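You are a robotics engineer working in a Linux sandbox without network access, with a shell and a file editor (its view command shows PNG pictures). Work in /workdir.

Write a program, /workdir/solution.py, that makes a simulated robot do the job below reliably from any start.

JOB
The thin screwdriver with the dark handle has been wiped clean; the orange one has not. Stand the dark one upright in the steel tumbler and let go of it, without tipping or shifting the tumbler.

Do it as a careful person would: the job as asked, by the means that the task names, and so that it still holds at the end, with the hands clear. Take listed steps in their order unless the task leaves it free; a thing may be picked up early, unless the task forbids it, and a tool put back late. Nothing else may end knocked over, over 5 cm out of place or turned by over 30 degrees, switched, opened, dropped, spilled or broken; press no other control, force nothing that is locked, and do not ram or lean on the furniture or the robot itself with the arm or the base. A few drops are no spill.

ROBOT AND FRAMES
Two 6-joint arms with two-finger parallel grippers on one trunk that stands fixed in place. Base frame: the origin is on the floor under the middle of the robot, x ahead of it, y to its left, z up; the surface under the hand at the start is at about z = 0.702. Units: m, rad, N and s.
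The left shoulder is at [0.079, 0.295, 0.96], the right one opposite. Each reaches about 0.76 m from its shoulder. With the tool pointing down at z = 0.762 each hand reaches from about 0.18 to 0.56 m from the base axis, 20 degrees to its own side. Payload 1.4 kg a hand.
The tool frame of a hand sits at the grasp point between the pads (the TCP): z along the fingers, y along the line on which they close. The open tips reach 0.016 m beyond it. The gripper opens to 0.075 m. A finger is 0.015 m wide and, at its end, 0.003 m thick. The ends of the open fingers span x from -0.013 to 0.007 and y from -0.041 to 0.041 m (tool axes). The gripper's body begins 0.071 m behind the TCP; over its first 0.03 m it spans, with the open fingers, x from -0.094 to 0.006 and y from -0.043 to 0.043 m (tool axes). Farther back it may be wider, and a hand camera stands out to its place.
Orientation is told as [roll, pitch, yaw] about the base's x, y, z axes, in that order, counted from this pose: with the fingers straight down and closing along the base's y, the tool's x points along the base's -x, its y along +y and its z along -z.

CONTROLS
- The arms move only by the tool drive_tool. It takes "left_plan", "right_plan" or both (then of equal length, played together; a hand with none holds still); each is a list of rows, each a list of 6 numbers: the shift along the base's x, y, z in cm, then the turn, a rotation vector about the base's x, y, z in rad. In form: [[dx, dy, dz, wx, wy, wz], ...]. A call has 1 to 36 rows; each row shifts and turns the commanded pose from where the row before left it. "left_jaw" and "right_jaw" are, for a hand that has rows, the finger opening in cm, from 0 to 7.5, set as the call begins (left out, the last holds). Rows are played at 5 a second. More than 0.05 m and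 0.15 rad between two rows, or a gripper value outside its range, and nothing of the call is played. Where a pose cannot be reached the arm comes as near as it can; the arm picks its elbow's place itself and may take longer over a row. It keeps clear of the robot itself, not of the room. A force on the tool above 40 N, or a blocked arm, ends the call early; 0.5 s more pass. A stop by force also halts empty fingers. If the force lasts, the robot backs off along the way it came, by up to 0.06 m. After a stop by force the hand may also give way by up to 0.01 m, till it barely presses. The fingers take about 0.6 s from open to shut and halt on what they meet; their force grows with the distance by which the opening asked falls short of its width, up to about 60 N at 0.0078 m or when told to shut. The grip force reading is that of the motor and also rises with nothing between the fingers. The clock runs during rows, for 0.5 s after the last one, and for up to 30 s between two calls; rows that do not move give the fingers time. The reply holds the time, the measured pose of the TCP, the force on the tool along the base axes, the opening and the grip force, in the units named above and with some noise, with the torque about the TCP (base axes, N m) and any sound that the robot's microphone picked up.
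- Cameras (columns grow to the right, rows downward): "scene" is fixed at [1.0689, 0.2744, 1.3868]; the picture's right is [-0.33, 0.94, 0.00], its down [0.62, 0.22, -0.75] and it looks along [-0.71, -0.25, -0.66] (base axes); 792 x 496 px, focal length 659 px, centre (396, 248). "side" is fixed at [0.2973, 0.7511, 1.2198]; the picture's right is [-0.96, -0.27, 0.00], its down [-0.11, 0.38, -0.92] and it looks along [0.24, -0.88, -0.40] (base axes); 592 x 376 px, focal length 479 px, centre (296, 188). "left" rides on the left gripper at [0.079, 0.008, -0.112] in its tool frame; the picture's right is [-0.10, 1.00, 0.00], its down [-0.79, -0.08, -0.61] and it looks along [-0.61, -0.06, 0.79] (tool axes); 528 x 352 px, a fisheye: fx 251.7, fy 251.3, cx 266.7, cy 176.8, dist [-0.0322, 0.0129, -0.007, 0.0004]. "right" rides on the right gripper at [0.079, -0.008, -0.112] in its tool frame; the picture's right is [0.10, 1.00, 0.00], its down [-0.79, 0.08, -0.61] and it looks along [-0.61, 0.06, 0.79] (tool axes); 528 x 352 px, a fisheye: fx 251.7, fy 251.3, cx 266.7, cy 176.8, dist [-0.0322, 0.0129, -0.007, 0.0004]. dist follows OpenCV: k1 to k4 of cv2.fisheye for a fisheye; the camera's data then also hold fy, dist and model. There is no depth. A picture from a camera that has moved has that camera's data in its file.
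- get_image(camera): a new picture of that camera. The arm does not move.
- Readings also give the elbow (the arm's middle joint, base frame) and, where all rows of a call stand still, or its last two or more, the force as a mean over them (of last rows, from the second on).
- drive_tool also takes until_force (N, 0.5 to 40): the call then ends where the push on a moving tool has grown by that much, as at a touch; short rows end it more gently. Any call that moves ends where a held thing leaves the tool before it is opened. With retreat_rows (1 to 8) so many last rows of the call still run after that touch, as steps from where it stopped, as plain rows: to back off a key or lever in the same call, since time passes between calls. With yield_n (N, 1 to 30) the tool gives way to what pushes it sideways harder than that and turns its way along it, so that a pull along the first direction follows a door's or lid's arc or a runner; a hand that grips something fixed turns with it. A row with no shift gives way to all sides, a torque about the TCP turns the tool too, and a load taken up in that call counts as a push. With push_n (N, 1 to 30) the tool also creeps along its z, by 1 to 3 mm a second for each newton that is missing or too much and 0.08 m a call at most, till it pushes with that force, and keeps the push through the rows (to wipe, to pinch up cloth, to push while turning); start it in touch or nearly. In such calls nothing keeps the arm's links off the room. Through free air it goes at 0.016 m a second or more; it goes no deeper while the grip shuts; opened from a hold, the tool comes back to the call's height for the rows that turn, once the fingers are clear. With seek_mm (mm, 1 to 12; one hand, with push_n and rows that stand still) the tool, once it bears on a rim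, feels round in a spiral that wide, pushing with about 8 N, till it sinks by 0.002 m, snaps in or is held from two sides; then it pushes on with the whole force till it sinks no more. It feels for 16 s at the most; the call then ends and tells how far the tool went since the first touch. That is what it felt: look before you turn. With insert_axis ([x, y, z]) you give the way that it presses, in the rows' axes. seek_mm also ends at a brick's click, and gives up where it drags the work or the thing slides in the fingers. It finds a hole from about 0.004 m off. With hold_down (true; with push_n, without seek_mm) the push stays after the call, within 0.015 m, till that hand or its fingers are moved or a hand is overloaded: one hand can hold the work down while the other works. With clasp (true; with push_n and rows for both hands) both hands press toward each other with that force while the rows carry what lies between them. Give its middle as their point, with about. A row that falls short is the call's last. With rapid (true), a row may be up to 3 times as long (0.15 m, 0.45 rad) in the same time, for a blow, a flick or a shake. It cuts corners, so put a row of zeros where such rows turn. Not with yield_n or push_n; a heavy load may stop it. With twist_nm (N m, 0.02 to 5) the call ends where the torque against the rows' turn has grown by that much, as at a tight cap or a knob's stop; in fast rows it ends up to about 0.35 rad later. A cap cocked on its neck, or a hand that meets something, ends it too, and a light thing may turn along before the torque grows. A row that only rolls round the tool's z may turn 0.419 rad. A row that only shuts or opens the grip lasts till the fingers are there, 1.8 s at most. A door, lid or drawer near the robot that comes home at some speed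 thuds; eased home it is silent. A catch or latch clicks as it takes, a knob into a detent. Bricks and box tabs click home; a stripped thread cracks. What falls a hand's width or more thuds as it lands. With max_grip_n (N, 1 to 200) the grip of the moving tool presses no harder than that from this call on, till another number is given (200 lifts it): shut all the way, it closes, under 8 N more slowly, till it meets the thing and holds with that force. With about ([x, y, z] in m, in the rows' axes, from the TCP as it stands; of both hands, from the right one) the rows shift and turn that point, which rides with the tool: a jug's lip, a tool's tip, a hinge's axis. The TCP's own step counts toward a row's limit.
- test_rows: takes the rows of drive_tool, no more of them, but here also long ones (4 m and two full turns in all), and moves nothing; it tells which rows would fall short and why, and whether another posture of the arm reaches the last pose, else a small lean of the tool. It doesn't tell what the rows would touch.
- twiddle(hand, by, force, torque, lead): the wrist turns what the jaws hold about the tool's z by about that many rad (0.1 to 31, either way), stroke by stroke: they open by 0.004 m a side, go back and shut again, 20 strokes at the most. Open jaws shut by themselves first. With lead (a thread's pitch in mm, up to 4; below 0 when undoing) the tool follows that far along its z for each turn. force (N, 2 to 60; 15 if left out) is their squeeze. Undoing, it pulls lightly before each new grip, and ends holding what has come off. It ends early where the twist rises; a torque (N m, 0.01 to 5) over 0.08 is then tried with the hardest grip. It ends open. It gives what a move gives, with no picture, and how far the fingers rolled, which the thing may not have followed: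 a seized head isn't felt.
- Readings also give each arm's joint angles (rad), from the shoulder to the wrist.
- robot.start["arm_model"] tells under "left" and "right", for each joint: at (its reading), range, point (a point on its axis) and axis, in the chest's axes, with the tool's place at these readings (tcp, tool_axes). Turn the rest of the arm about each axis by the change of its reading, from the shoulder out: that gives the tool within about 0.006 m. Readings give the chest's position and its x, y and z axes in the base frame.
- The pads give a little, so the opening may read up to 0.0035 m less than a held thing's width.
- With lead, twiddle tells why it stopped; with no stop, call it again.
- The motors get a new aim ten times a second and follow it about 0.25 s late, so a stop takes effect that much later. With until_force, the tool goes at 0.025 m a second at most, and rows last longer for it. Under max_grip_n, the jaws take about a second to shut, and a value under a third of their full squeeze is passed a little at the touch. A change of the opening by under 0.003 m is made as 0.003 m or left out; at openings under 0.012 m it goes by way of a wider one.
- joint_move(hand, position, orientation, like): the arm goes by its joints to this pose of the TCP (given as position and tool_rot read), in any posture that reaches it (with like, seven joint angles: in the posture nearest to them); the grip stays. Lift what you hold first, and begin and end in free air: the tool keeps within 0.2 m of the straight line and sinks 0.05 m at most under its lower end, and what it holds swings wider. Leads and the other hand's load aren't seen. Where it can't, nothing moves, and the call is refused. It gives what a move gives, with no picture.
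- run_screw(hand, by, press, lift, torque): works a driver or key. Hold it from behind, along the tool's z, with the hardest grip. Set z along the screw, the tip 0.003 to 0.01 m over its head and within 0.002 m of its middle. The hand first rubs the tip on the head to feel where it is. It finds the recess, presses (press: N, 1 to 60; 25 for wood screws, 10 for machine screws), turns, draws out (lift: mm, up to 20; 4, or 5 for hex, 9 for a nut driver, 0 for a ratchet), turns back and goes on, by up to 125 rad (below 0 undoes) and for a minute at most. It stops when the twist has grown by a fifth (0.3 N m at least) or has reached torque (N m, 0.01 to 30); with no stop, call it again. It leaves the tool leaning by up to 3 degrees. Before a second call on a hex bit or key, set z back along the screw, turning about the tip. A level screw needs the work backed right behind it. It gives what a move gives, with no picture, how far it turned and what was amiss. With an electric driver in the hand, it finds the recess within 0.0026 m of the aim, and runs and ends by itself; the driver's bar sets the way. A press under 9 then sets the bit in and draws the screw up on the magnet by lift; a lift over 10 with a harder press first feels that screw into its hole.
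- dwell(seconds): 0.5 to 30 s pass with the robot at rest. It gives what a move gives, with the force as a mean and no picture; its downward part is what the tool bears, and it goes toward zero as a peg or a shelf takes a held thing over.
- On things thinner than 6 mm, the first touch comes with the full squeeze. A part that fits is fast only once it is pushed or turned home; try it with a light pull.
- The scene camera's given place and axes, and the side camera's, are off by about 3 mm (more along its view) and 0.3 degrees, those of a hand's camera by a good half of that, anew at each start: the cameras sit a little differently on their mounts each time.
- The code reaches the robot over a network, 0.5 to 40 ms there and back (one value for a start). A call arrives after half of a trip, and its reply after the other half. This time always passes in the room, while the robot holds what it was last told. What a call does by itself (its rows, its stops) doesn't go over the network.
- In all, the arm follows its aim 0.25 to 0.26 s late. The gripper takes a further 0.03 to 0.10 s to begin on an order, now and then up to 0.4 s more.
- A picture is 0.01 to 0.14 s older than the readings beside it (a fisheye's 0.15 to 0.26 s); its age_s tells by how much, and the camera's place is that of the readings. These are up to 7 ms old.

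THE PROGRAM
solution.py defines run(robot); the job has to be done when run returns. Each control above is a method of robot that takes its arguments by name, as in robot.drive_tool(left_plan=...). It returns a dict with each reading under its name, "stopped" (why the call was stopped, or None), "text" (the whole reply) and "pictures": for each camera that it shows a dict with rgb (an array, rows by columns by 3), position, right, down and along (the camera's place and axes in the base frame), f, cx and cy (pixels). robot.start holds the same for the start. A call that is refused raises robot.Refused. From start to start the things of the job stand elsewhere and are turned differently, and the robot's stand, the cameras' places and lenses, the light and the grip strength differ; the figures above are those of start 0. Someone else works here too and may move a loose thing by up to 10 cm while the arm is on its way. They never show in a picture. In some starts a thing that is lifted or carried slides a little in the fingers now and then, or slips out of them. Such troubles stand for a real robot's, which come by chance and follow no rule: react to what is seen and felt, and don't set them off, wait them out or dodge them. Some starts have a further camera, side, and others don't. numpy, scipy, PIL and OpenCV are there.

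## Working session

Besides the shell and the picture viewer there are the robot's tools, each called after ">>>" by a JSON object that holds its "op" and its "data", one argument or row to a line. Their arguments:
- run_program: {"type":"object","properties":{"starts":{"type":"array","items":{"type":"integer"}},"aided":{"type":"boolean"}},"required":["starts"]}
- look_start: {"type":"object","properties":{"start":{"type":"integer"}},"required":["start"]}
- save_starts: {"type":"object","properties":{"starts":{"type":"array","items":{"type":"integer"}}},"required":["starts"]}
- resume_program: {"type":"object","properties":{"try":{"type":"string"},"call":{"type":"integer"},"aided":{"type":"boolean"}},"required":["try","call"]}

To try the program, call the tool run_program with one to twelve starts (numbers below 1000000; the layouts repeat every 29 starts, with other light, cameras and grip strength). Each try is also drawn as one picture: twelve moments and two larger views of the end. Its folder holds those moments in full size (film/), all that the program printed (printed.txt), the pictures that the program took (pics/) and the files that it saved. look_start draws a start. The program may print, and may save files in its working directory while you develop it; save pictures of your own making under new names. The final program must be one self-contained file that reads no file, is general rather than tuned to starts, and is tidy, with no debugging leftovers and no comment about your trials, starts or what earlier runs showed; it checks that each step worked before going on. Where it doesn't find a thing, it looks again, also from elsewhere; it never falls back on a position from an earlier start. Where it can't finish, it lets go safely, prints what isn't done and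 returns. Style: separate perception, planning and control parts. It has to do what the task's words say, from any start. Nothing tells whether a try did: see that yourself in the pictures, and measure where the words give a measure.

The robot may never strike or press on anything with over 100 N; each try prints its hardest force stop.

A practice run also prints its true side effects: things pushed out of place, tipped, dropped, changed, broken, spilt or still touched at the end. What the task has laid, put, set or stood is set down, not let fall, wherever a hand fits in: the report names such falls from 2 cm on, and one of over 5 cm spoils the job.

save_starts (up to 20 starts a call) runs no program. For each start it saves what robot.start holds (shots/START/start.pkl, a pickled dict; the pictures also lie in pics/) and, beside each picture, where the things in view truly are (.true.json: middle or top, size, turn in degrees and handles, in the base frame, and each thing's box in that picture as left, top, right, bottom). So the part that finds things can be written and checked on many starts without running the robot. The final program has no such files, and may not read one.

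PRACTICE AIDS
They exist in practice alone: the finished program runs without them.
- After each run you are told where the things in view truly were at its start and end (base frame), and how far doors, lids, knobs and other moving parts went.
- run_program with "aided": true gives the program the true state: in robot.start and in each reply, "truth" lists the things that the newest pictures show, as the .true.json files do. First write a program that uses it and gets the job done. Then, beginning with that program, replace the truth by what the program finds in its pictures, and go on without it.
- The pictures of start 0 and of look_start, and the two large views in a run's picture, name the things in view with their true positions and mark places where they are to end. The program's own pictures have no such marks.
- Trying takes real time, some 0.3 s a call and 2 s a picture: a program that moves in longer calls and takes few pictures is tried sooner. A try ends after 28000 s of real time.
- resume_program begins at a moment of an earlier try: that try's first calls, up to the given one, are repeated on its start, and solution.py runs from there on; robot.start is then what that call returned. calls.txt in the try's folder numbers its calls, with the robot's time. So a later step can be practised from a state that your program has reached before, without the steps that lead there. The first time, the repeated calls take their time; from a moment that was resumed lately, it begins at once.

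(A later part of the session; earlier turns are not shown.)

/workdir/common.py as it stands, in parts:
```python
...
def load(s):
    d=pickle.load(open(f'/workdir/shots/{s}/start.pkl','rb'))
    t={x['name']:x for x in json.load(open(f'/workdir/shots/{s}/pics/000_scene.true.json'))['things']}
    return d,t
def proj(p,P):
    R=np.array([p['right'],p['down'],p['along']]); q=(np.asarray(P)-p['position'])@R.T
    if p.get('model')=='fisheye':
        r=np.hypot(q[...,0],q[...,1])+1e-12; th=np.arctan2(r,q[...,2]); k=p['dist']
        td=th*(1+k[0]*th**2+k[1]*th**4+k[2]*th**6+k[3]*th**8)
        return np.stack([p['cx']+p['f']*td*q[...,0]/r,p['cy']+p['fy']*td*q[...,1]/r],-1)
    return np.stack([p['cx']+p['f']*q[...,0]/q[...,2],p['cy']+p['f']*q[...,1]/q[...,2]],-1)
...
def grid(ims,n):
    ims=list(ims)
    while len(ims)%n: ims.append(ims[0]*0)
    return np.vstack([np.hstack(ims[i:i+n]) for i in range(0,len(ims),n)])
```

View /workdir/view/a.png

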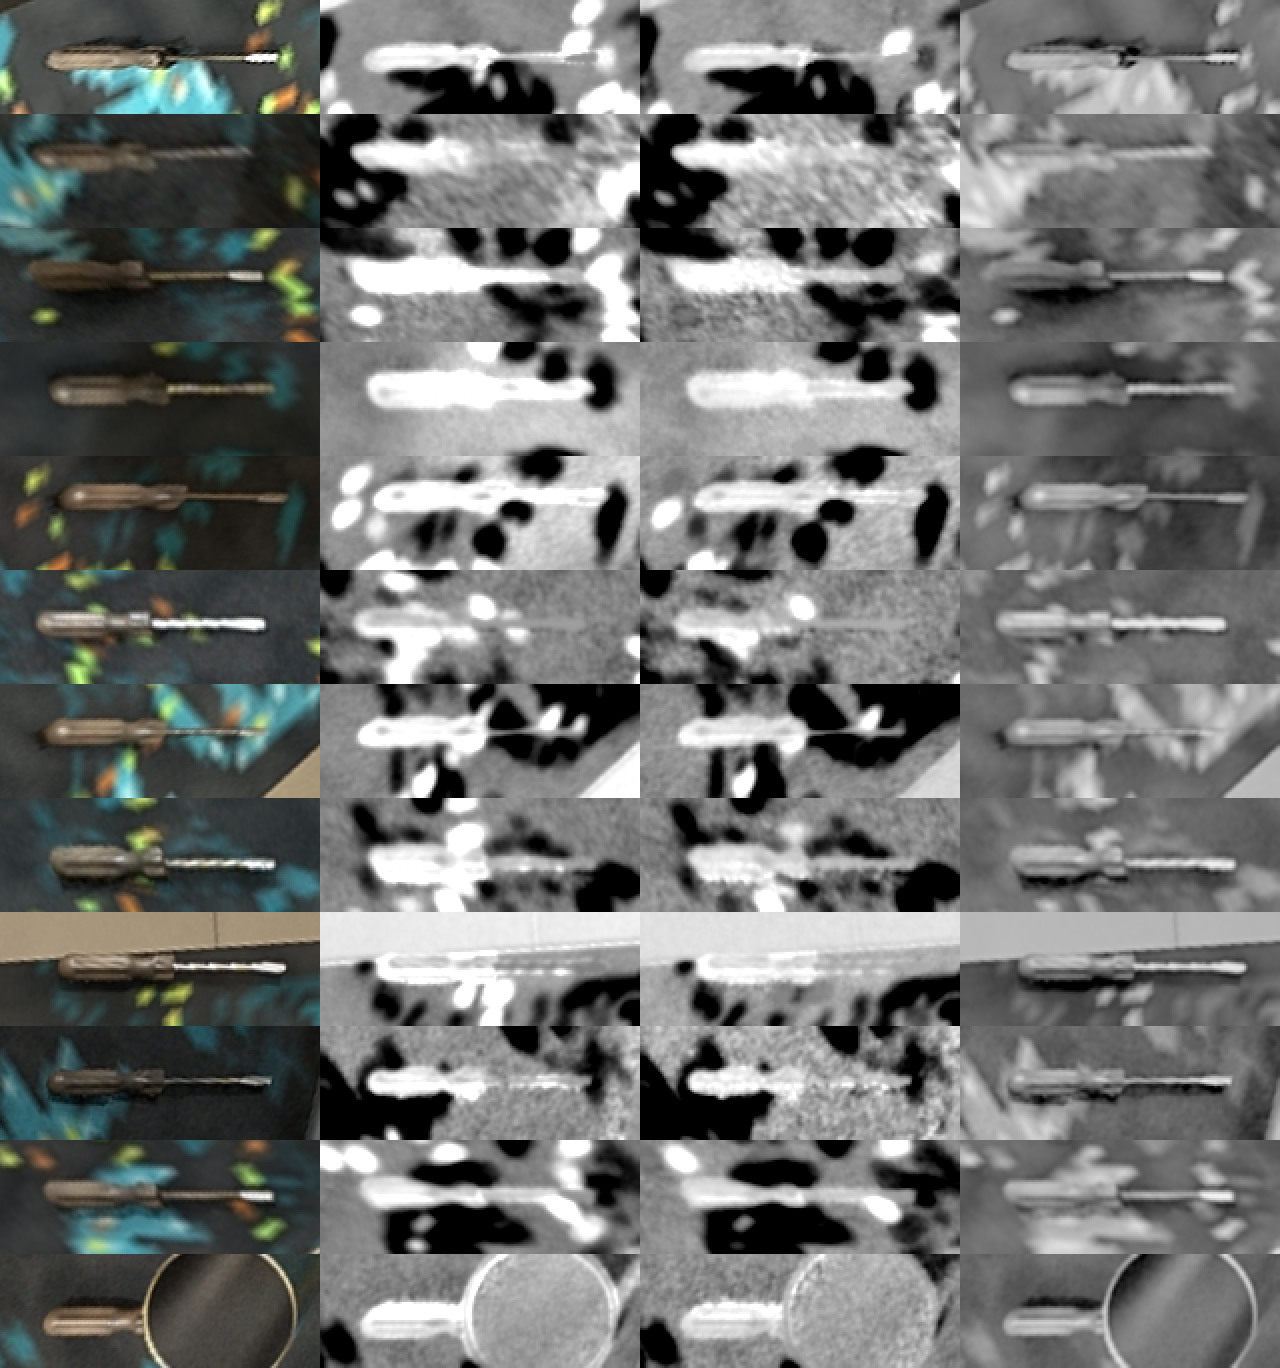

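```bash
cd /workdir; mkdir -p src; cat > src/a_head.py <<'E'
"""Stand the thin dark screwdriver in the steel tumbler, tip down."""

import copy
import itertools
from dataclasses import dataclass, replace

import cv2
import numpy as np
from scipy.optimize import least_squares
from scipy.spatial.transform import Rotation

# Sizes of the things, in m.
TABLE_Z = 0.702
DRIVER_LENGTH = 0.14
HANDLE_LENGTH = 0.072
HANDLE_RADIUS = 0.0075
AXIS_Z = TABLE_Z + 0.007
TUMBLER_RADIUS = 0.04
RIM_RADIUS = 0.0385
RIM_Z = TABLE_Z + 0.1
TUMBLER_FLOOR_Z = TABLE_Z + 0.005
LAP_TABLE_Z = TABLE_Z + 0.24

HANDS = ("left", "right")
UP = np.array([0.0, 0.0, 1.0])
TOOL_DOWN = np.diag([-1.0, 1.0, -1.0])


def unit(v):
    return v / np.linalg.norm(v, axis=-1, keepdims=True)


def heading(yaw):
    """Level unit vector(s) of the given yaw."""
    return np.stack([np.cos(yaw), np.sin(yaw), np.zeros_like(yaw)], -1)


def turn(axis, angle):
    """Rotation matrix (or a stack of them) about a unit axis."""
    return Rotation.from_rotvec(np.asarray(angle)[..., None] * axis).as_matrix()


def rotation_vector(matrix):
    return Rotation.from_matrix(matrix).as_rotvec()


def wrap(angle):
    return (angle + np.pi) % (2 * np.pi) - np.pi


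E
cat > src/b_perc.py <<'E'
# ----------------------------------------------------------------------------
# Perception
# ----------------------------------------------------------------------------

class View:
    """A picture together with the pose and the lens of its camera."""

    # Where the gripper may show in a hand camera's picture, in focal lengths from the centre.
    GRIPPER_OUTLINE = np.array([(-0.68, 0.29), (-0.29, -0.21), (0.27, -0.21), (0.69, 0.29),
                                (0.45, 0.75), (-0.46, 0.75)])

    def __init__(self, picture):
        self.rgb = np.ascontiguousarray(picture["rgb"], dtype=np.uint8)
        self.position = np.array(picture["position"], float)
        axes = np.array([picture["right"], picture["down"], picture["along"]], float).T
        self.axes = Rotation.from_matrix(axes).as_matrix()
        self.focal = np.array([picture["f"], picture.get("fy", picture["f"])], float)
        self.centre = np.array([picture["cx"], picture["cy"]], float)
        self.fisheye = picture.get("model") == "fisheye"
        self.distortion = np.r_[np.asarray(picture["dist"])[::-1], 1.0] if self.fisheye else None
        self.usable = np.zeros(self.rgb.shape[:2], np.uint8)
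        self.usable[2:-2, 2:-2] = 1
        if self.fisheye:
            rows, columns = np.indices(self.usable.shape)
            off_axis = np.hypot(columns - self.centre[0], rows - self.centre[1]) / self.focal[0]
            self.usable[off_axis > 1.03] = 0
            outline = self.centre + self.focal * self.GRIPPER_OUTLINE
            cv2.fillPoly(self.usable, [outline.astype(np.int32)], 0)

    def moved(self, change):
        """The same picture with its camera shifted by change[:3] and turned by change[3:]."""
        view = copy.copy(self)
        view.position = self.position + change[:3]
        view.axes = Rotation.from_rotvec(change[3:]).as_matrix() @ self.axes
        return view

    def project(self, points):
        local = (points - self.position) @ self.axes
        if not self.fisheye:
            return self.centre + self.focal * local[..., :2] / np.maximum(local[..., 2:], 1e-3)
        radius = np.hypot(local[..., 0], local[..., 1]) + 1e-9
        angle = np.arctan2(radius, local[..., 2])
        bent = angle * np.polyval(self.distortion, np.minimum(angle, 1.5) ** 2)
        return self.centre + self.focal * local[..., :2] * (bent / radius)[..., None]

    def sample(self, points):
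        """Colours at a grid of points in space, and which of the points the picture covers."""
        pixels = np.clip(self.project(points), -9, 9999).astype(np.float32)
        colours = cv2.remap(self.rgb, pixels, None, cv2.INTER_LINEAR).astype(np.float32)
        return colours, cv2.remap(self.usable, pixels, None, cv2.INTER_NEAREST) > 0

    def steepness(self, points):
        """Sine of the angle at which the camera looks down on the points."""
        return unit(self.position - points)[..., 2]


def level_grid(centre, z, half_size, step, yaw=0.0):
    """A square of points at height z; its columns run along the heading of yaw."""
    ticks = step * np.arange(-round(half_size / step), round(half_size / step) + 1)
    along, across = np.meshgrid(ticks, ticks)
    origin = np.array([centre[0], centre[1], z])
    return origin + along[..., None] * heading(yaw) + across[..., None] * heading(yaw + np.pi / 2)


def shifted(image, columns, rows):
    """The image as seen from so many (fractional) pixels farther on."""
    matrix = np.float32([[1, 0, -columns], [0, 1, -rows]])
    return cv2.warpAffine(image, matrix, image.shape[1::-1], borderMode=cv2.BORDER_REPLICATE)


def masked_blur(image, mask, sigma):
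    weight = mask.astype(np.float32)
    total = cv2.GaussianBlur(weight, (0, 0), sigma) + 1e-6
    if image.ndim == 3:
        weight, total = weight[..., None], total[..., None]
    return cv2.GaussianBlur(image * weight, (0, 0), sigma) / total


WORK_CENTRE = np.array([0.53, -0.08])
WORK_HALF_SIZE = 0.5


class ClothMap:
    """A top-down map of the table cloth's print, in the frame of the scene camera.

    Matching a picture against it gives the true pose of the camera that took it.
    """

    STEP = 0.002
    PATCH = 14

    def __init__(self, scene_view):
        self.points = level_grid(WORK_CENTRE, TABLE_Z, WORK_HALF_SIZE + 0.06, self.STEP)
        self.total = np.zeros(self.points.shape, np.float32)
        self.weight = np.zeros(self.points.shape[:2], np.float32)
        self.confirmed = np.zeros((0, 2))
        self.add(scene_view)

    def pattern(self, view):
        """Band-passed colour of the cloth as seen in the view, and where it is seen."""
        colours, seen = view.sample(self.points)
        seen &= view.steepness(self.points) > 0.28
        red, green, blue = np.moveaxis(colours, -1, 0)
        level = red + green + blue + 90
        tones = np.stack([(green + blue - 2 * red) / level, 1.5 * (green - blue) / level,
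                          0.25 * np.log(level)], -1)
        if seen.any():
            bright = (red > 2.2 * np.percentile(red[seen], 20) + 20).astype(np.uint8)
            bare = cv2.morphologyEx(bright, cv2.MORPH_OPEN, np.ones((13, 13), np.uint8))
            seen &= cv2.dilate(bare, np.ones((5, 5), np.uint8)) == 0
        return (masked_blur(tones, seen, 0.8) - masked_blur(tones, seen, 6)) * seen[..., None], seen

    def add(self, view):
        pattern, seen = self.pattern(view)
        self.total += pattern
        self.weight += seen

    def matches(self, view, reach):
        """Where patches of the cloth lie by the view's pose, and where they lie in the map."""
        pattern, seen = self.pattern(view)
        mean = self.total / np.maximum(self.weight, 1)[..., None]
        half, window = self.PATCH, (2 * self.PATCH + 1,) * 2
        worthwhile = ((cv2.blur(seen.astype(np.float32), window) > 0.85)
                      & (cv2.blur(np.minimum(self.weight, 1), window) > 0.3)
                      & (cv2.blur((pattern[..., :2] ** 2).sum(-1), window) > 0.02 ** 2))
        wide = half + reach
        guessed, found = [], []
        for row, column in itertools.product(range(wide, len(mean) - wide, 10), repeat=2):
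            if not worthwhile[row, column]:
                continue
            fit = cv2.matchTemplate(mean[row - wide:row + wide + 1, column - wide:column + wide + 1],
                                    pattern[row - half:row + half + 1, column - half:column + half + 1],
                                    cv2.TM_CCORR_NORMED)
            _, best, _, (u, v) = cv2.minMaxLoc(fit)
            if best > 0.55 and 0 < u < 2 * reach and 0 < v < 2 * reach:
                offset = [u - reach + peak_offset(fit[v, u - 1:u + 2]),
                          v - reach + peak_offset(fit[v - 1:v + 2, u]), 0]
                guessed.append(self.points[row, column])
                found.append(self.points[row, column] + self.STEP * np.array(offset))
        return np.array(guessed), np.array(found)

    def register(self, view, reach=25):
        """The view with its camera's pose corrected, or None if too little cloth is recognised."""
        spread = np.repeat([0.02, 0.08], 3)
        change = np.zeros(6)
        for search in (reach, 6, 3):
            guessed, found = self.matches(view.moved(change), search)
            if len(found) < 15:
                return None
            current = view.moved(change)
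            rays = (guessed - current.position) @ current.axes

            def misfit(trial):
                moved = view.moved(trial)
                aims = rays @ moved.axes.T
                hits = moved.position + aims * ((TABLE_Z - moved.position[2]) / aims[:, 2:])
                return (hits - found)[:, :2]

            if search == reach:
                change = consensus(misfit, spread)
            for tolerance in (0.008, 0.004, 0.003):
                good = np.linalg.norm(misfit(change), axis=1) < tolerance
                change = least_squares(
                    lambda trial: np.r_[misfit(trial)[good].ravel() / 0.002, trial / spread], change).x
        if good.sum() < max(15, 0.5 * len(found)) or np.abs(change / spread).max() > 2.5:
            return None
        self.confirmed = np.vstack([self.confirmed, found[good, :2]])
        return view.moved(change)

    def depth_inside(self, points):
        """How far the points lie within the part of the table that has been recognised."""
        if len(self.confirmed) < 3:
            return np.zeros(points.shape[:-1])
        corners = cv2.convexHull(self.confirmed.astype(np.float32))[:, 0]
        sides = unit(np.roll(corners, -1, 0) - corners)
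        inward = np.stack([-sides[:, 1], sides[:, 0]])
        return (points[..., :2] @ inward - (corners * inward.T).sum(1)).min(-1)


def peak_offset(three):
    """Sub-pixel place of a peak, from its value and those of its two neighbours."""
    return 0.5 * (three[0] - three[2]) / (three[0] + three[2] - 2 * three[1] - 1e-9)


def consensus(misfit, spread, trials=400):
    """The small change of pose that most matches agree with (RANSAC, linearised)."""
    base = misfit(np.zeros(6))
    slope = np.stack([(misfit(1e-4 * axis) - base) / 1e-4 for axis in np.eye(6)], -1)
    picks = np.random.default_rng(0).integers(len(base), size=(trials, 3))
    a, b = slope[picks].reshape(trials, 6, 6), base[picks].reshape(trials, 6, 1)
    a_t = a.transpose(0, 2, 1)
    changes = -np.linalg.solve(a_t @ a + np.diag((0.003 / spread) ** 2), a_t @ b)[..., 0]
    errors = np.linalg.norm(base + np.einsum("nij,tj->tni", slope, changes), axis=-1)
    return changes[(errors < 0.006).sum(1).argmax()]


@dataclass
class Lying:
    """The screwdriver on the table: its middle, and the yaw from handle to tip."""
    middle: np.ndarray
    yaw: float
    score: float = 0.0

    def point(self, from_butt):
        return self.middle + (from_butt - DRIVER_LENGTH / 2) * heading(self.yaw)


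def driver_cues(view, points):
    """Log of red, likeness to the handle's brown, and coverage, at a grid of points."""
    colours, seen = view.sample(points)
    seen &= view.steepness(points) > 0.25
    if seen.sum() < 100:
        return np.zeros(points.shape, np.float32)
    red = np.log(colours[..., 0] + 8)
    warmth = masked_blur(red - np.log(colours[..., 1] + 8), seen, 1.0)
    grey = seen & (red < np.percentile(red[seen], 60)) & (np.abs(warmth) < 0.1)
    warmth -= np.median(warmth[grey]) if grey.any() else 0.0
    brown = np.clip((warmth - 0.02) / 0.1, 0, 1) * np.clip((0.5 - warmth) / 0.1, 0, 1)
    return np.stack([red, brown * seen, seen], -1).astype(np.float32)


def driver_likeness(cues, step, slack):
    """For each pixel, how well a screwdriver with its middle there and its tip to the right fits."""
    red, brown, seen = (np.ascontiguousarray(cue) for cue in np.moveaxis(cues, -1, 0))

    def smooth(image, length, width):
        return cv2.blur(image, (2 * round(length / step / 2) + 1, 2 * round(width / step / 2) + 1))

    def flanks(image, distance):
        return shifted(image, 0, distance / step), shifted(image, 0, -distance / step)

    def stretch(image, start, end):
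        return shifted(smooth(image, end - start, 0), (start + end) / 2 / step, 0)

    line = smooth(red, 0.005, 0)
    ridge = np.clip((line - np.maximum(*flanks(line, 0.004))) / 0.25, -0.2, 1) * seen
    ridge *= np.minimum(*flanks(seen, 0.005))
    bar = smooth(brown, 0, 0.009) - np.mean(flanks(smooth(brown, 0, 0.005), 0.0135), 0)
    hump = smooth(red, 0.005, 0.009) - np.mean(flanks(smooth(red, 0.005, 0.003), 0.0115), 0)
    bar = 0.75 * bar + 0.25 * np.clip(hump / 0.3, -1, 1) * smooth(brown, 0, 0.009)
    butt, tip = -DRIVER_LENGTH / 2, DRIVER_LENGTH / 2
    collar = butt + HANDLE_LENGTH
    handle = stretch(bar, butt, collar) - 0.2 * np.maximum(stretch(bar, butt - 0.018, butt - 0.002), 0)
    shaft = stretch(ridge, collar, tip) - 0.2 * np.maximum(stretch(ridge, tip + 0.002, tip + 0.018), 0)
    shaft = cv2.dilate(shaft, np.ones((2 * slack + 1, 1), np.uint8))
    return 0.3 * (handle + shaft) + 0.4 * np.minimum(handle, shaft)


def best_driver_fit(cues, points, step, yaws, slack, allowed=None):
    """The best fit over all pixels of a top-down grid and the given yaws."""
    size = len(cues)
    middle = ((size - 1) / 2,) * 2
    best = None
    for yaw in yaws:
        matrix = cv2.getRotationMatrix2D(middle, np.degrees(yaw), 1)
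        likeness = driver_likeness(cv2.warpAffine(cues, matrix, (size, size)), step, slack)
        mask = None if allowed is None else cv2.warpAffine(allowed, matrix, (size, size))
        _, score, _, (column, row) = cv2.minMaxLoc(likeness, mask)
        if best is None or score > best.score:
            offset = (column - middle[0]) * heading(yaw) + (row - middle[1]) * heading(yaw + np.pi / 2)
            best = Lying(points[size // 2, size // 2] + step * offset, wrap(yaw), score)
    return best


def find_driver(view, cloth, centre=WORK_CENTRE, half_size=WORK_HALF_SIZE):
    """The most likely place of the dark screwdriver on the table, in one view."""
    step = 0.0014
    points = level_grid(centre, AXIS_Z, half_size, step)
    allowed = (cloth.depth_inside(points) > -0.05).astype(np.uint8)
    rough = best_driver_fit(driver_cues(view, points), points, step, np.radians(range(0, 360, 5)), 1, allowed)
    step = 0.0008
    points = level_grid(rough.middle, AXIS_Z, 0.11, step)
    near = (np.linalg.norm(points - rough.middle, axis=-1) < 0.012).astype(np.uint8)
    yaws = rough.yaw + np.radians(np.arange(-6, 6.1, 0.75))
    return best_driver_fit(driver_cues(view, points), points, step, yaws, 0, near)


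def find_tumbler(view, cloth, centre=WORK_CENTRE, half_size=WORK_HALF_SIZE):
    """The middle of the tumbler's rim, found as a thin bright ring, and how well the ring fits."""
    step = 0.00125
    points = level_grid(centre, RIM_Z, half_size, step)
    colours, seen = view.sample(points)
    seen = cv2.erode((seen & (view.steepness(points) > 0.15)).astype(np.float32), np.ones((9, 9)))
    level = cv2.GaussianBlur(np.log(colours[..., 0] + 12), (0, 0), 0.7)
    angles = np.linspace(0, np.pi, 24, endpoint=False)
    total, count = np.zeros_like(level), np.zeros_like(level)
    for x, y, _ in heading(angles) / step:
        beside = np.maximum(shifted(level, 0.005 * x, 0.005 * y), shifted(level, -0.005 * x, -0.005 * y))
        ridge = np.clip((level - beside) / 0.4, -0.3, 1) * seen
        for radius in (RIM_RADIUS, -RIM_RADIUS):
            total += shifted(ridge, radius * x, radius * y)
            count += shifted(seen, radius * x, radius * y)
    likeness = cv2.GaussianBlur(total / np.maximum(count, 1.4 * len(angles)), (0, 0), 0.7)
    allowed = (cloth.depth_inside(points) > -0.08).astype(np.uint8)
    _, score, _, (column, row) = cv2.minMaxLoc(likeness, allowed)
    return points[row, column], score


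def find_orange_driver(view, cloth):
    """The middle of the orange screwdriver's handle, or None."""
    step = 0.002
    points = level_grid(WORK_CENTRE, AXIS_Z + 0.003, WORK_HALF_SIZE, step)
    colours, seen = view.sample(points)
    red, green, blue = np.moveaxis(colours + 8, -1, 0)
    orange = seen & (red > 1.55 * green) & (green < 1.5 * blue) & (red > 90)
    orange = cv2.morphologyEx(orange.astype(np.uint8), cv2.MORPH_CLOSE, np.ones((5, 5), np.uint8))
    count, labels = cv2.connectedComponents(orange)
    best, best_area = None, 0.0005
    for label in range(1, count):
        blob = points[labels == label]
        area = len(blob) * step ** 2
        if best_area < area < 0.004 and cloth.depth_inside(blob.mean(0)) > -0.04:
            length = np.sqrt(12 * np.linalg.eigvalsh(np.cov(blob[:, :2].T))[1])
            if 0.045 < length < 0.1:
                best, best_area = blob.mean(0), area
    return best


def find_lap_table(view, shoulders):
    """The front edge of the lap table's bright top as (outward normal, offset, length), or None.

    A point p lies over the top where normal . p < offset.
    """
    step = 0.004
    points = level_grid(WORK_CENTRE + [0.2, -0.1], LAP_TABLE_Z, 0.6, step)
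    colours, seen = view.sample(points)
    seen &= view.steepness(points) > 0.12
    red, green, _ = np.moveaxis(colours, -1, 0)
    top = (seen & (red > 170) & (green > 170) & (green > 0.93 * red)).astype(np.uint8)
    top = cv2.morphologyEx(top, cv2.MORPH_CLOSE, np.ones((5, 5), np.uint8))
    top = cv2.morphologyEx(top, cv2.MORPH_OPEN, np.ones((7, 7), np.uint8))
    inner = cv2.erode(seen.astype(np.uint8), np.ones((7, 7), np.uint8)) > 0
    best = None
    for contour in cv2.findContours(top, cv2.RETR_EXTERNAL, cv2.CHAIN_APPROX_NONE)[0]:
        columns, rows = contour[:, 0].T
        outline = points[rows, columns]
        border = outline[inner[rows, columns]]
        if cv2.contourArea(contour) * step ** 2 < 0.003 or len(border) < 20:
            continue
        for normal in heading(np.radians(np.arange(90, 270, 0.5))):
            offset = (outline @ normal).max()
            length = step * np.count_nonzero(border @ normal > offset - 0.008)
            if (shoulders @ normal).min() > offset + 0.1 and (best is None or length > best[2]):
                best = (normal, offset, length)
    return best


E
cat > build.sh <<'E'
cat /workdir/src/[a-z]_*.py > /workdir/${1:-lib.py}
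E
sh build.sh; cat > t_perc.py <<'E'
from lib import *
from common import load
import sys,time
np.set_printoptions(precision=1,suppress=True,linewidth=200)
for s in map(int,sys.argv[1:]):
    d,t=load(s); V={k:View(p) for k,p in d['pictures'].items()}; t0=time.process_time()
    m=ClothMap(V['scene'])
    for k in ('left','right','side'):
        V[k]=m.register(V[k]); 
        if V[k]: m.add(V[k])
    t1=time.process_time(); out='%2d'%s
    x=t['thin screwdriver']; c=np.array(t['steel tumbler']['centre'])
    for k,v in V.items():
        if v is None: out+=' | %s FAIL'%k; continue
        f=find_driver(v,m); e=np.linalg.norm(f.middle-x['centre'])*1000; a=np.degrees(wrap(f.yaw-np.radians(x['yaw'])))
        p,sc=find_tumbler(v,m); e2=np.linalg.norm((p-c)[:2])*1000
        out+=' | %s D%.2f %s T%.2f %s'%(k[:2],f.score,'%2d/%2d'%(e,a) if e<25 and abs(a)<10 else 'XXXXX',sc,'%2d'%e2 if e2<25 else 'XX')
    for k in ('scene','side'):
        if V[k] is None: continue
        o=find_orange_driver(V[k],m); l=find_lap_table(V[k],np.array([[0.08,0.3,0],[0.08,-0.3,0]]))
        out+=' | o %s lap %s'%(None if o is None else ('%d'%(1000*np.linalg.norm(o-t['short screwdriver']['centre'])) if 'short screwdriver' in t else '?'),None if l is None else '%.0f %.3f %.2f'%(np.degrees(np.arctan2(l[0][1],l[0][0])),-l[1],l[2]))
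    print(out,'%.0f %.0f'%(t1-t0,time.process_time()-t1),flush=True)
E
export OMP_NUM_THREADS=1 OPENBLAS_NUM_THREADS=1; (python3 t_perc.py $(seq 0 9) > o1.txt 2>&1 &  python3 t_perc.py $(seq 10 19) > o2.txt 2>&1; wait); cat o1.txt o2.txt
```

```text
 0 | sc D0.81  4/ 0 T0.58  2 | ri D0.56 XXXXX T0.11 XX | le D0.38 XXXXX T0.11 XX | si D0.83  3/ 0 T0.78  1 | o None lap 138 0.636 0.15 | o ? lap -172 0.511 0.13 6 18
 1 | sc D0.75  6/ 0 T0.65  5 | ri D0.49 XXXXX T0.14 XX | le D0.43 XXXXX T0.14 XX | si D0.72  8/ 0 T0.75  7 | o None lap 135 0.624 0.34 | o 10 lap 135 0.626 0.36 4 18
 2 | sc D0.83 18/ 0 T0.63 12 | ri D0.87 17/ 0 T0.15 XX | le D0.89 17/ 0 T0.11 XX | si D0.14 XXXXX T0.65 14 | o 10 lap 135 0.626 0.40 | o 13 lap 136 0.634 0.30 4 19
 3 | sc D0.55 XXXXX T0.69  4 | ri D0.42 XXXXX T0.10 XX | le D0.47 XXXXX T0.10 XX | si D0.64 XXXXX T0.57  1 | o ? lap 134 0.669 0.30 | o ? lap 136 0.624 0.11 3 18
 4 | sc D0.87 12/ 0 T0.73 15 | ri D0.73 XXXXX T0.12 XX | le D0.41 XXXXX T0.07 XX | si D0.75 17/ 1 T0.78 17 | o 29 lap 135 0.607 0.31 | o None lap 137 0.455 0.13 6 18
 5 | sc D0.94  4/ 0 T0.33  1 | ri D0.91  4/ 0 T0.11 XX | le D0.97  4/ 0 T0.15 XX | si D0.65  2/ 0 T0.39  4 | o 11 lap 135 0.581 0.23 | o 19 lap 146 0.596 0.10 4 18
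 6 | sc D0.88  5/ 0 T0.73  4 | ri D0.56 XXXXX T0.13 XX | le D0.55 XXXXX T0.10 XX | si D0.91  9/ 0 T0.45  4 | o 22 lap 135 0.578 0.32 | o 22 lap 136 0.580 0.28 4 18
 7 | sc D0.86  7/ 0 T0.52  2 | ri D0.42 XXXXX T0.10 XX | le D0.61  5/-1 T0.18 XX | si D0.84  0/ 0 T0.22  3 | o 25 lap 136 0.494 0.16 | o 15 lap 133 0.615 0.18 5 18
 8 | sc D0.90 16/ 0 T0.75 11 | ri D0.58 XXXXX T0.12 XX | le D0.46 XXXXX T0.12 XX | si D0.93 11/ 0 T0.28  9 | o ? lap 134 0.567 0.37 | o ? lap 134 0.565 0.44 4 17
 9 | sc D0.94 10/ 1 T0.71  4 | ri D0.47 XXXXX T0.11 XX | le D0.81  9/ 0 T0.14 XX | si D0.67 10/ 0 T0.26  4 | o 12 lap 135 0.629 0.34 | o 10 lap 134 0.614 0.34 4 18
10 | sc D0.95  6/ 0 T0.23  5 | ri D0.43 XXXXX T0.13 XX | le D0.46 XXXXX T0.12 XX | si D0.76 10/ 0 T0.60  8 | o None lap 136 0.687 0.31 | o ? lap -154 0.459 0.11 6 18
11 | sc D0.87  5/ 0 T0.38  5 | ri D0.88  7/ 1 T0.13 XX | le D0.94  8/ 0 T0.14 XX | si D0.48 XXXXX T0.79  4 | o 26 lap 134 0.577 0.36 | o 28 lap 135 0.581 0.49 5 18
12 | sc D0.87 12/-1 T0.45  3 | ri D0.55 XXXXX T0.16 XX | le D0.46 XXXXX T0.17 XX | si D0.88  5/ 0 T0.60  4 | o 21 lap 135 0.626 0.25 | o 9 lap 134 0.542 0.10 3 18
13 | sc D0.91  1/ 1 T0.66  5 | ri D0.06 XXXXX T0.14 XX | le D0.71  2/ 0 T0.15 XX | si D0.83  3/ 0 T0.65  3 | o 19 lap 135 0.680 0.40 | o None lap 134 0.678 0.32 4 17
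14 | sc D0.92  3/ 0 T0.44  3 | ri D0.58 XXXXX T0.14 XX | le D0.30 XXXXX T0.08 XX | si D0.74  3/ 0 T0.66  3 | o 28 lap 136 0.582 0.22 | o 23 lap 135 0.576 0.46 5 18
15 | sc D0.90 14/ 0 T0.67  7 | ri D0.57 XXXXX T0.10 XX | le D0.74 13/ 0 T0.13 XX | si D0.51 12/ 0 T0.80 10 | o 13 lap 135 0.635 0.32 | o 17 lap 136 0.649 0.23 4 18
16 | sc D0.72  4/-1 T0.70  3 | ri D0.76  1/-1 T0.10 XX | le D0.77  4/ 2 T0.15 XX | si D0.80  1/-1 T0.79  3 | o 24 lap 134 0.621 0.35 | o 25 lap -154 0.304 0.09 5 18
17 | sc D0.81  7/ 1 T0.62  6 | ri D0.36 XXXXX T0.11 XX | le D0.32 XXXXX T0.13 XX | si D0.68 10/ 0 T0.41  7 | o None lap 135 0.618 0.41 | o 19 lap 134 0.603 0.27 5 18
18 | sc D0.84 14/ 0 T0.73  5 | ri D0.93  7/ 0 T0.16 XX | le D0.94  7/ 0 T0.14 XX | si D0.75  8/ 0 T0.86  6 | o None lap 135 0.635 0.23 | o None lap 136 0.632 0.33 4 17
19 | sc D0.90 10/ 0 T0.08 XX | ri D0.40 XXXXX T0.13 XX | le D0.33 XXXXX T0.11 XX | si D0.71 10/ 0 T0.09 XX | o None lap 136 0.673 0.23 | o None lap 134 0.508 0.12 4 18
```

```bash
cd /workdir; cat > t_cache.py <<'E'
from lib import *
from common import load
import sys,pickle,os
os.makedirs('cache',exist_ok=True)
for s in map(int,sys.argv[1:]):
    d,t=load(s); V={k:View(p) for k,p in d['pictures'].items()}
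    m=ClothMap(V['scene']); P={'scene':(V['scene'].position,V['scene'].axes)}
    for k in ('left','right','side'):
        v=m.register(V[k])
        if v: m.add(v); P[k]=(v.position,v.axes)
        else: print(s,k,'fail')
    pickle.dump((P,m.confirmed),open(f'cache/{s}.pkl','wb'))
E
cat >> common.py <<'E'
def cached(s):
    import lib
    d,t=load(s); P,conf=pickle.load(open(f'/workdir/cache/{s}.pkl','rb')); V={}
    for k,(p,a) in P.items():
        V[k]=lib.View(d['pictures'][k]); V[k].position=p; V[k].axes=a
    m=lib.ClothMap(V['scene']); m.confirmed=conf
    return d,t,V,m
E
export OMP_NUM_THREADS=1 OPENBLAS_NUM_THREADS=1; (python3 t_cache.py $(seq 0 19) &  python3 t_cache.py $(seq 20 39); wait); python3 - <<'E'
from lib import *
from common import cached,grid
ims=[]
for s,k in((0,'right'),(3,'scene'),(3,'side'),(4,'right'),(6,'right'),(6,'left'),(8,'right'),(12,'right'),(14,'right'),(15,'right'),(1,'right'),(11,'side')):
    d,t,V,m=cached(s); f=find_driver(V[k],m)
    im=V[k].sample(level_grid(f.middle,AXIS_Z,0.11,0.001,f.yaw))[0][50:-50,:,::-1].astype(np.uint8).copy()
    cv2.putText(im,'%d %s %.2f'%(s,k,f.score),(2,12),0,0.45,(0,255,0)); ims.append(im)
A=grid(ims,6); ims=[]
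for s,k in((19,'scene'),(19,'side'),(10,'scene'),(5,'scene'),(7,'side'),(8,'side'),(9,'side'),(11,'scene'),(3,'scene'),(0,'side'),(18,'side'),(15,'side')):
    d,t,V,m=cached(s); c=t['steel tumbler']['centre']
    im=V[k].sample(level_grid(c,RIM_Z,0.055,0.0005))[0][:,:,::-1].astype(np.uint8).copy()
    cv2.putText(im,'%d %s %.3f'%(s,k,m.depth_inside(np.array(c))),(2,12),0,0.45,(0,255,0)); ims.append(im)
cv2.imwrite('view/a.png',np.vstack([A,grid(ims,6)]))
E
```

```text
33 left fail
```

View /workdir/view/a.png

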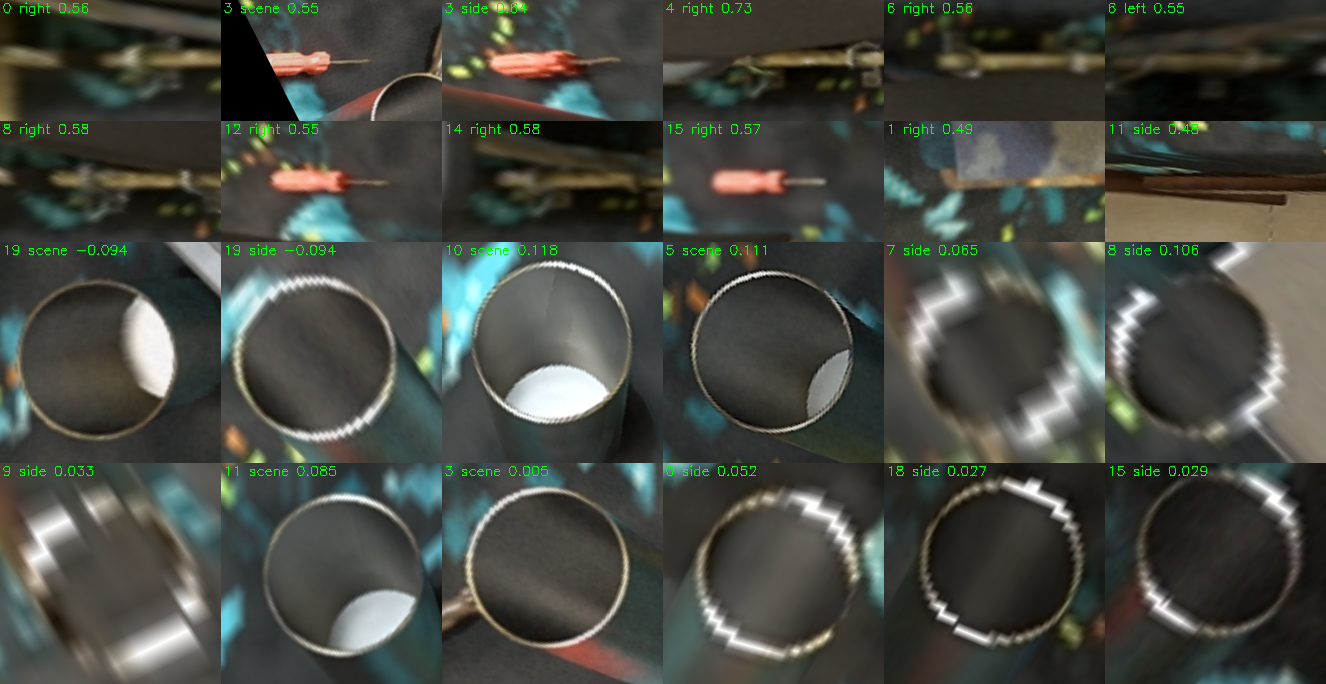

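```bash
cd /workdir; python3 - <<'E'
import re
s=open('src/b_perc.py').read()
a=s.index('def driver_cues'); b=s.index('def driver_likeness')
s=s[:a]+'''def colour_cues(view, points):
    """Log of red, likeness to the dark handle's brown, likeness to orange, and coverage."""
    colours, seen = view.sample(points)
    seen &= view.steepness(points) > 0.25
    if seen.sum() < 100:
        return np.zeros(seen.shape + (4,), np.float32)
    red, green, blue = np.moveaxis(np.log(colours + 8), -1, 0)
    warmth = masked_blur(red - green, seen, 1.0)
    grey = seen & (red < np.percentile(red[seen], 60)) & (np.abs(warmth) < 0.1)
    grey = grey if grey.any() else seen
    warmth -= np.median(warmth[grey])
    yellowness = masked_blur(green - blue, seen, 1.0) - np.median((green - blue)[grey])
    glow = np.exp(red - np.median(red[grey])) * (1 - np.exp(-warmth))
    orange = np.clip((glow - 0.8) / 0.3, 0, 1) * (warmth > 0.25) * (yellowness < 0.7 * warmth)
    brown = np.clip((warmth - 0.02) / 0.1, 0, 1) * np.clip((0.6 - warmth) / 0.1, 0, 1)
    brown *= np.clip((0.25 + 1.2 * warmth - yellowness) / 0.1, 0, 1)
    brown *= 1 - cv2.dilate(orange, np.ones((5, 5), np.uint8))
    return np.stack([red, brown * seen, orange * seen, seen], -1).astype(np.float32)


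'''+s[b:]
s=s.replace('driver_cues(','colour_cues(').replace('red, brown, seen = (np.asc','red, brown, _, seen = (np.asc')
a=s.index('def find_tumbler'); b=s.index('def find_lap_table')
s=s[:a]+'''def find_tumbler(view, cloth, centre=WORK_CENTRE, half_size=WORK_HALF_SIZE):
    """The middle of the tumbler's rim, found as a thin bright ring, and how well the ring fits."""
    step = 0.00125
    points = level_grid(centre, RIM_Z, half_size, step)
    colours, seen = view.sample(points)
    seen = cv2.erode((seen & (view.steepness(points) > 0.15)).astype(np.float32), np.ones((9, 9)))
    level = cv2.GaussianBlur(np.log(colours[..., 0] + 12), (0, 0), 0.7)
    slope_y, slope_x = np.gradient(level)
    strength = cv2.GaussianBlur(slope_x ** 2 + slope_y ** 2, (0, 0), 1.2) + 0.03 ** 2
    grain = [cv2.GaussianBlur(part, (0, 0), 1.2) / strength
             for part in (slope_x ** 2 - slope_y ** 2, 2 * slope_x * slope_y)]
    angles = np.linspace(0, np.pi, 24, endpoint=False)
    total, count = np.zeros_like(level), np.zeros_like(level)
    for angle in angles:
        x, y, _ = heading(angle) / step
        beside = np.maximum(shifted(level, 0.004 * x, 0.004 * y), shifted(level, -0.004 * x, -0.004 * y))
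        ridge = np.clip((level - beside) / 0.3, 0, 1)
        tangent = grain[0] * float(np.cos(2 * angle)) + grain[1] * float(np.sin(2 * angle))
        evidence = 0.5 * (ridge + tangent) * seen
        for radius in (RIM_RADIUS, -RIM_RADIUS):
            total += shifted(evidence, radius * x, radius * y)
            count += shifted(seen, radius * x, radius * y)
    likeness = cv2.GaussianBlur(total / np.maximum(count, 1.4 * len(angles)), (0, 0), 0.7)
    allowed = (cloth.depth_inside(points) > -0.15).astype(np.uint8)
    _, score, _, (column, row) = cv2.minMaxLoc(likeness, allowed)
    return points[row, column], score


def find_orange_driver(view, cloth):
    """Points along the orange screwdriver's handle, or None."""
    step = 0.002
    points = level_grid(WORK_CENTRE, AXIS_Z + 0.003, WORK_HALF_SIZE, step)
    orange = (colour_cues(view, points)[..., 2] > 0.5).astype(np.uint8)
    count, labels = cv2.connectedComponents(cv2.morphologyEx(orange, cv2.MORPH_CLOSE, np.ones((3, 3))))
    best, best_area = None, 0.0005
    for label in range(1, count):
        blob = points[labels == label]
        area = len(blob) * step ** 2
        if best_area < area < 0.004 and cloth.depth_inside(blob.mean(0)) > -0.15:
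            spreads, directions = np.linalg.eigh(np.cov(blob.T))
            if 0.04 < np.sqrt(12 * spreads[2]) < 0.1:
                best = blob.mean(0) + np.linspace(-0.04, 0.04, 5)[:, None] * directions[:, 2]
                best_area = area
    return best


'''+s[b:]
open('src/b_perc.py','w').write(s)
E
sh build.sh; cat > t_perc.py <<'E'
from lib import *
from common import cached
import sys,time
np.set_printoptions(precision=1,suppress=True,linewidth=200)
for s in map(int,sys.argv[1:]):
    d,t,V,m=cached(s); out='%2d'%s; out2=''
    x=t['thin screwdriver']; c=np.array(t['steel tumbler']['centre'])
    for k,v in V.items():
        f=find_driver(v,m); e=np.linalg.norm(f.middle-x['centre'])*1000; a=np.degrees(wrap(f.yaw-np.radians(x['yaw'])))
        p,sc=find_tumbler(v,m); e2=np.linalg.norm((p-c)[:2])*1000
        out+=' |%s D%.2f%s T%.2f%s'%(k[:2],f.score,' ' if e<25 and abs(a)<10 else 'X',sc,' ' if e2<25 else 'X')
        o=find_orange_driver(V[k],m); l=find_lap_table(V[k],np.array([[0.08,0.3,0],[0.08,-0.3,0]]))
        out2+=' |%s %s'%('-' if o is None else ('%d'%(1000*np.linalg.norm(o[2]-t['short screwdriver']['centre'])) if 'short screwdriver' in t else '?'),'-' if l is None else '%.0f %.2f %.2f'%(np.degrees(np.arctan2(l[0][1],l[0][0])),-l[1],l[2]))
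    print(out,out2,flush=True)
E
export OMP_NUM_THREADS=1 OPENBLAS_NUM_THREADS=1; (python3 t_perc.py $(seq 0 19) > o1.txt 2>&1 &  python3 t_perc.py $(seq 20 39) > o2.txt 2>&1; wait); cat o1.txt o2.txt
```

```text
 0 |sc D0.80  T0.77  |le D0.38X T0.19X |ri D0.52X T0.18X |si D0.83  T0.72   |- 138 0.64 0.15 |- 134 0.62 0.21 |- 144 0.65 0.05 |? -172 0.51 0.13
 1 |sc D0.75  T0.74  |le D0.43X T0.17X |ri D0.49X T0.23X |si D0.72  T0.85   |- 135 0.62 0.34 |- 136 0.63 0.11 |15 127 0.41 0.17 |15 135 0.63 0.36
 2 |sc D0.83  T0.78  |le D0.89  T0.21X |ri D0.87  T0.24X |si D0.13X T0.75   |9 135 0.63 0.40 |- 175 0.57 0.06 |5 -147 0.35 0.07 |8 136 0.63 0.30
 3 |sc D0.46X T0.83  |le D0.47X T0.25X |ri D0.42X T0.21X |si D0.53X T0.64   |- 134 0.67 0.30 |- 90 0.43 0.07 |- -180 0.94 0.07 |? 136 0.62 0.11
 4 |sc D0.87  T0.73  |le D0.41X T0.18X |ri D0.65X T0.19X |si D0.75  T0.84   |30 135 0.61 0.31 |- 137 0.61 0.12 |- -152 0.37 0.06 |38 137 0.45 0.13
 5 |sc D0.94  T0.68  |le D0.97  T0.20X |ri D0.91  T0.20X |si D0.65  T0.49   |15 135 0.58 0.23 |- 175 0.54 0.06 |23 - |24 146 0.60 0.10
 6 |sc D0.88  T0.85  |le D0.48X T0.19X |ri D0.55X T0.22X |si D0.91  T0.40   |26 135 0.58 0.32 |- 136 0.58 0.16 |- -156 0.35 0.04 |29 136 0.58 0.28
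 7 |sc D0.86  T0.77  |le D0.61  T0.27X |ri D0.42X T0.27X |si D0.84  T0.33   |18 136 0.49 0.16 |- 106 0.84 0.08 |- -145 0.34 0.03 |22 133 0.62 0.18
 8 |sc D0.90  T0.85  |le D0.46X T0.22X |ri D0.45X T0.27X |si D0.93  T0.45   |? 134 0.57 0.37 |- 138 0.59 0.09 |- -156 0.35 0.03 |? 134 0.57 0.44
 9 |sc D0.94  T0.85  |le D0.81  T0.17X |ri D0.39  T0.23X |si D0.67  T0.26   |15 135 0.63 0.34 |- 137 0.64 0.09 |19 132 0.53 0.08 |16 134 0.61 0.34
10 |sc D0.95  T0.60  |le D0.45X T0.21X |ri D0.55X T0.20X |si D0.76  T0.53   |- 136 0.69 0.31 |- 136 0.70 0.18 |- -160 0.39 0.05 |? -154 0.46 0.11
11 |sc D0.87  T0.71  |le D0.94  T0.20X |ri D0.88  T0.23X |si D0.51X T0.67   |28 134 0.58 0.36 |- 140 0.59 0.06 |- -146 0.35 0.06 |26 135 0.58 0.49
12 |sc D0.87  T0.74  |le D0.46X T0.16X |ri D0.44X T0.23X |si D0.88  T0.58   |22 135 0.63 0.25 |- 137 0.63 0.08 |22 -151 0.40 0.04 |17 134 0.54 0.10
13 |sc D0.93  T0.76  |le D0.71  T0.21X |ri D0.06X T0.25X |si D0.83  T0.79   |21 135 0.68 0.40 |- 134 0.68 0.12 |- - |21 134 0.68 0.32
14 |sc D0.92  T0.72  |le D0.30X T0.18X |ri D0.56X T0.18X |si D0.74  T0.63   |27 136 0.58 0.22 |- 134 0.57 0.18 |- 166 0.55 0.05 |24 135 0.58 0.46
15 |sc D0.90  T0.83  |le D0.74  T0.18X |ri D0.40  T0.19X |si D0.51  T0.76   |14 135 0.63 0.32 |- 138 0.65 0.05 |17 -156 0.32 0.03 |16 136 0.65 0.23
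16 |sc D0.73  T0.85  |le D0.77  T0.22X |ri D0.76  T0.18X |si D0.81  T0.69   |339 134 0.62 0.35 |- 134 0.61 0.22 |28 126 0.40 0.14 |25 -154 0.30 0.09
17 |sc D0.82  T0.75  |le D0.32X T0.18X |ri D0.36X T0.24X |si D0.69  T0.44   |- 135 0.62 0.41 |- 136 0.63 0.12 |- - |24 134 0.60 0.27
18 |sc D0.84  T0.86  |le D0.94  T0.27X |ri D0.93  T0.25X |si D0.75  T0.82   |- 135 0.63 0.23 |- -147 0.37 0.13 |24 129 0.39 0.07 |22 136 0.63 0.33
19 |sc D0.89  T0.67  |le D0.33X T0.21X |ri D0.34X T0.23X |si D0.71  T0.83   |? 136 0.67 0.23 |- 132 0.67 0.09 |- -156 0.36 0.03 |- 134 0.51 0.12
20 |sc D0.81  T0.85  |le D0.86  T0.21X |ri D0.57X T0.24X |si D0.54X T0.65   |26 135 0.63 0.37 |- 137 0.63 0.16 |- 176 0.99 0.08 |24 135 0.62 0.46
21 |sc D0.89  T0.57  |le D0.47X T0.19X |ri D0.27X T0.23X |si D0.92  T0.78   |497 136 0.58 0.34 |- 142 0.60 0.07 |- -145 0.37 0.06 |- 135 0.58 0.41
22 |sc D0.95  T0.50  |le D0.44X T0.17X |ri D0.50X T0.20X |si D0.78  T0.68   |18 142 0.63 0.09 |- -180 0.54 0.04 |- -156 0.30 0.03 |- 133 0.61 0.08
23 |sc D0.85  T0.82  |le D0.35X T0.18X |ri D0.34X T0.24X |si D0.18X T0.67   |? 136 0.63 0.36 |- 136 0.63 0.14 |- -151 0.35 0.04 |? -174 0.55 0.07
24 |sc D0.90  T0.64  |le D0.86  T0.22X |ri D0.85  T0.22X |si D0.35X T0.54   |23 135 0.67 0.29 |- 144 0.68 0.06 |28 -146 0.35 0.04 |20 135 0.67 0.47
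25 |sc D0.97  T0.67  |le D0.38X T0.20X |ri D0.64X T0.20X |si D0.71X T0.60   |736 136 0.59 0.36 |- 138 0.60 0.15 |- 174 0.51 0.06 |24 135 0.58 0.48
26 |sc D0.93  T0.50  |le D0.25X T0.18X |ri D0.65  T0.29  |si D0.46  T0.84   |? 135 0.63 0.33 |- 136 0.62 0.16 |? - |- 135 0.62 0.37
27 |sc D0.90  T0.72  |le D0.47X T0.19X |ri D0.50X T0.19X |si D0.84  T0.78   |22 139 0.58 0.18 |- -180 0.75 0.10 |- -180 0.47 0.06 |24 -146 0.51 0.09
28 |sc D0.91  T0.87  |le D0.86  T0.17X |ri D0.90  T0.72  |si D0.72  T0.68   |- 136 0.58 0.21 |- 175 0.50 0.06 |23 128 0.40 0.13 |- 136 0.59 0.27
29 |sc D0.69  T0.65  |le D0.40X T0.21X |ri D0.54X T0.18X |si D0.60  T0.64   |? 136 0.63 0.10 |- 135 0.63 0.26 |- 152 0.65 0.06 |? 135 0.63 0.34
30 |sc D0.94  T0.65  |le D0.35X T0.17X |ri D0.45X T0.24X |si D0.43X T0.80   |22 135 0.63 0.28 |- 136 0.63 0.09 |19 126 0.40 0.15 |19 136 0.63 0.21
31 |sc D0.93  T0.88  |le D0.87  T0.30X |ri D0.84  T0.25X |si D0.34X T0.72   |18 135 0.63 0.32 |- 140 0.64 0.06 |- 179 0.19 0.08 |14 135 0.63 0.42
32 |sc D0.93  T0.67  |le D0.31X T0.19X |ri D0.31X T0.23X |si D0.46X T0.64   |? 134 0.67 0.12 |- -145 0.34 0.08 |- -180 0.77 0.06 |? 135 0.68 0.43
33 |sc D0.89  T0.83  |ri D0.43X T0.24  |si D0.66  T0.81   |? 136 0.63 0.14 |? 126 0.40 0.14 |- 135 0.62 0.46
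34 |sc D0.96  T0.66  |le D0.97  T0.19X |ri D0.93  T0.19X |si D0.32X T0.78   |19 136 0.58 0.19 |- 180 0.38 0.11 |21 - |16 135 0.58 0.39
35 |sc D0.83  T0.84  |le D0.48X T0.23X |ri D0.60X T0.17X |si D0.75  T0.82   |609 135 0.58 0.40 |- 180 0.80 0.10 |- -156 0.33 0.04 |21 -145 0.34 0.09
36 |sc D0.86  T0.68  |le D0.54X T0.26X |ri D0.40X T0.20X |si D0.44  T0.66   |16 136 0.69 0.34 |- 175 0.62 0.06 |- -145 0.36 0.04 |20 -124 0.53 0.08
37 |sc D0.89  T0.67  |le D0.28X T0.20X |ri D0.59X T0.28X |si D0.88  T0.79   |? 135 0.58 0.39 |- 137 0.59 0.11 |- -151 0.33 0.05 |- 134 0.57 0.19
38 |sc D0.92  T0.65  |le D0.81  T0.20X |ri D0.71  T0.25X |si D0.80X T0.77   |16 135 0.63 0.23 |- 136 0.63 0.12 |19 130 0.50 0.09 |11 134 0.62 0.42
39 |sc D0.91  T0.71  |le D0.39X T0.18X |ri D0.57X T0.22X |si D0.73  T0.71   |- 130 0.64 0.10 |- 172 0.70 0.04 |- -167 0.47 0.05 |? 136 0.70 0.40
```

```bash
cd /workdir; python3 - <<'E'
from lib import *
from common import cached,grid
ims=[]
for s,k in((7,'scene'),(22,'scene'),(27,'scene'),(39,'scene'),(0,'scene'),(4,'side'),(16,'side'),(7,'left'),(22,'left'),(30,'right')):
    d,t,V,m=cached(s); view=V[k]
    points = level_grid(WORK_CENTRE + [0.2, -0.1], LAP_TABLE_Z, 0.6, 0.004)
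    colours, seen = view.sample(points); red, green, _ = np.moveaxis(colours, -1, 0)
    top = (seen & (red > 170) & (green > 170) & (green > 0.93 * red)).astype(np.uint8)
    im=colours[:,:,::-1].astype(np.uint8).copy()
    cv2.drawContours(im,cv2.findContours(top,cv2.RETR_LIST,cv2.CHAIN_APPROX_NONE)[0],-1,(0,0,255),1)
    cv2.putText(im,'%d %s'%(s,k),(2,12),0,0.45,(0,255,0)); ims.append(im)
A=grid(ims,5); ims=[]
for s,k in((38,'side'),(25,'side'),(3,'side'),(3,'scene'),(25,'right')):
    d,t,V,m=cached(s); f=find_driver(V[k],m); print(s,f.middle,m.depth_inside(f.middle))
    im=V[k].sample(level_grid(f.middle,AXIS_Z,0.15,0.001,f.yaw))[0][80:-80,:,::-1].astype(np.uint8).copy()
    cv2.putText(im,'%d %s %.2f'%(s,k,f.score),(2,12),0,0.45,(0,255,0)); ims.append(im)
cv2.imwrite('view/a.png',np.vstack([A,grid(ims,5)]))
E
```

```text
38 [ 0.47807647 -0.07558338  0.709     ] 0.1442085740611832
25 [ 0.91235555 -0.07052664  0.709     ] -0.04618656752123451
3 [0.66991287 0.07036169 0.709     ] -0.039976350188787646
3 [0.6024489  0.05736898 0.709     ] 0.02625399820470964
25 [ 0.62301652 -0.53233152  0.709     ] 0.0735070119960115
```

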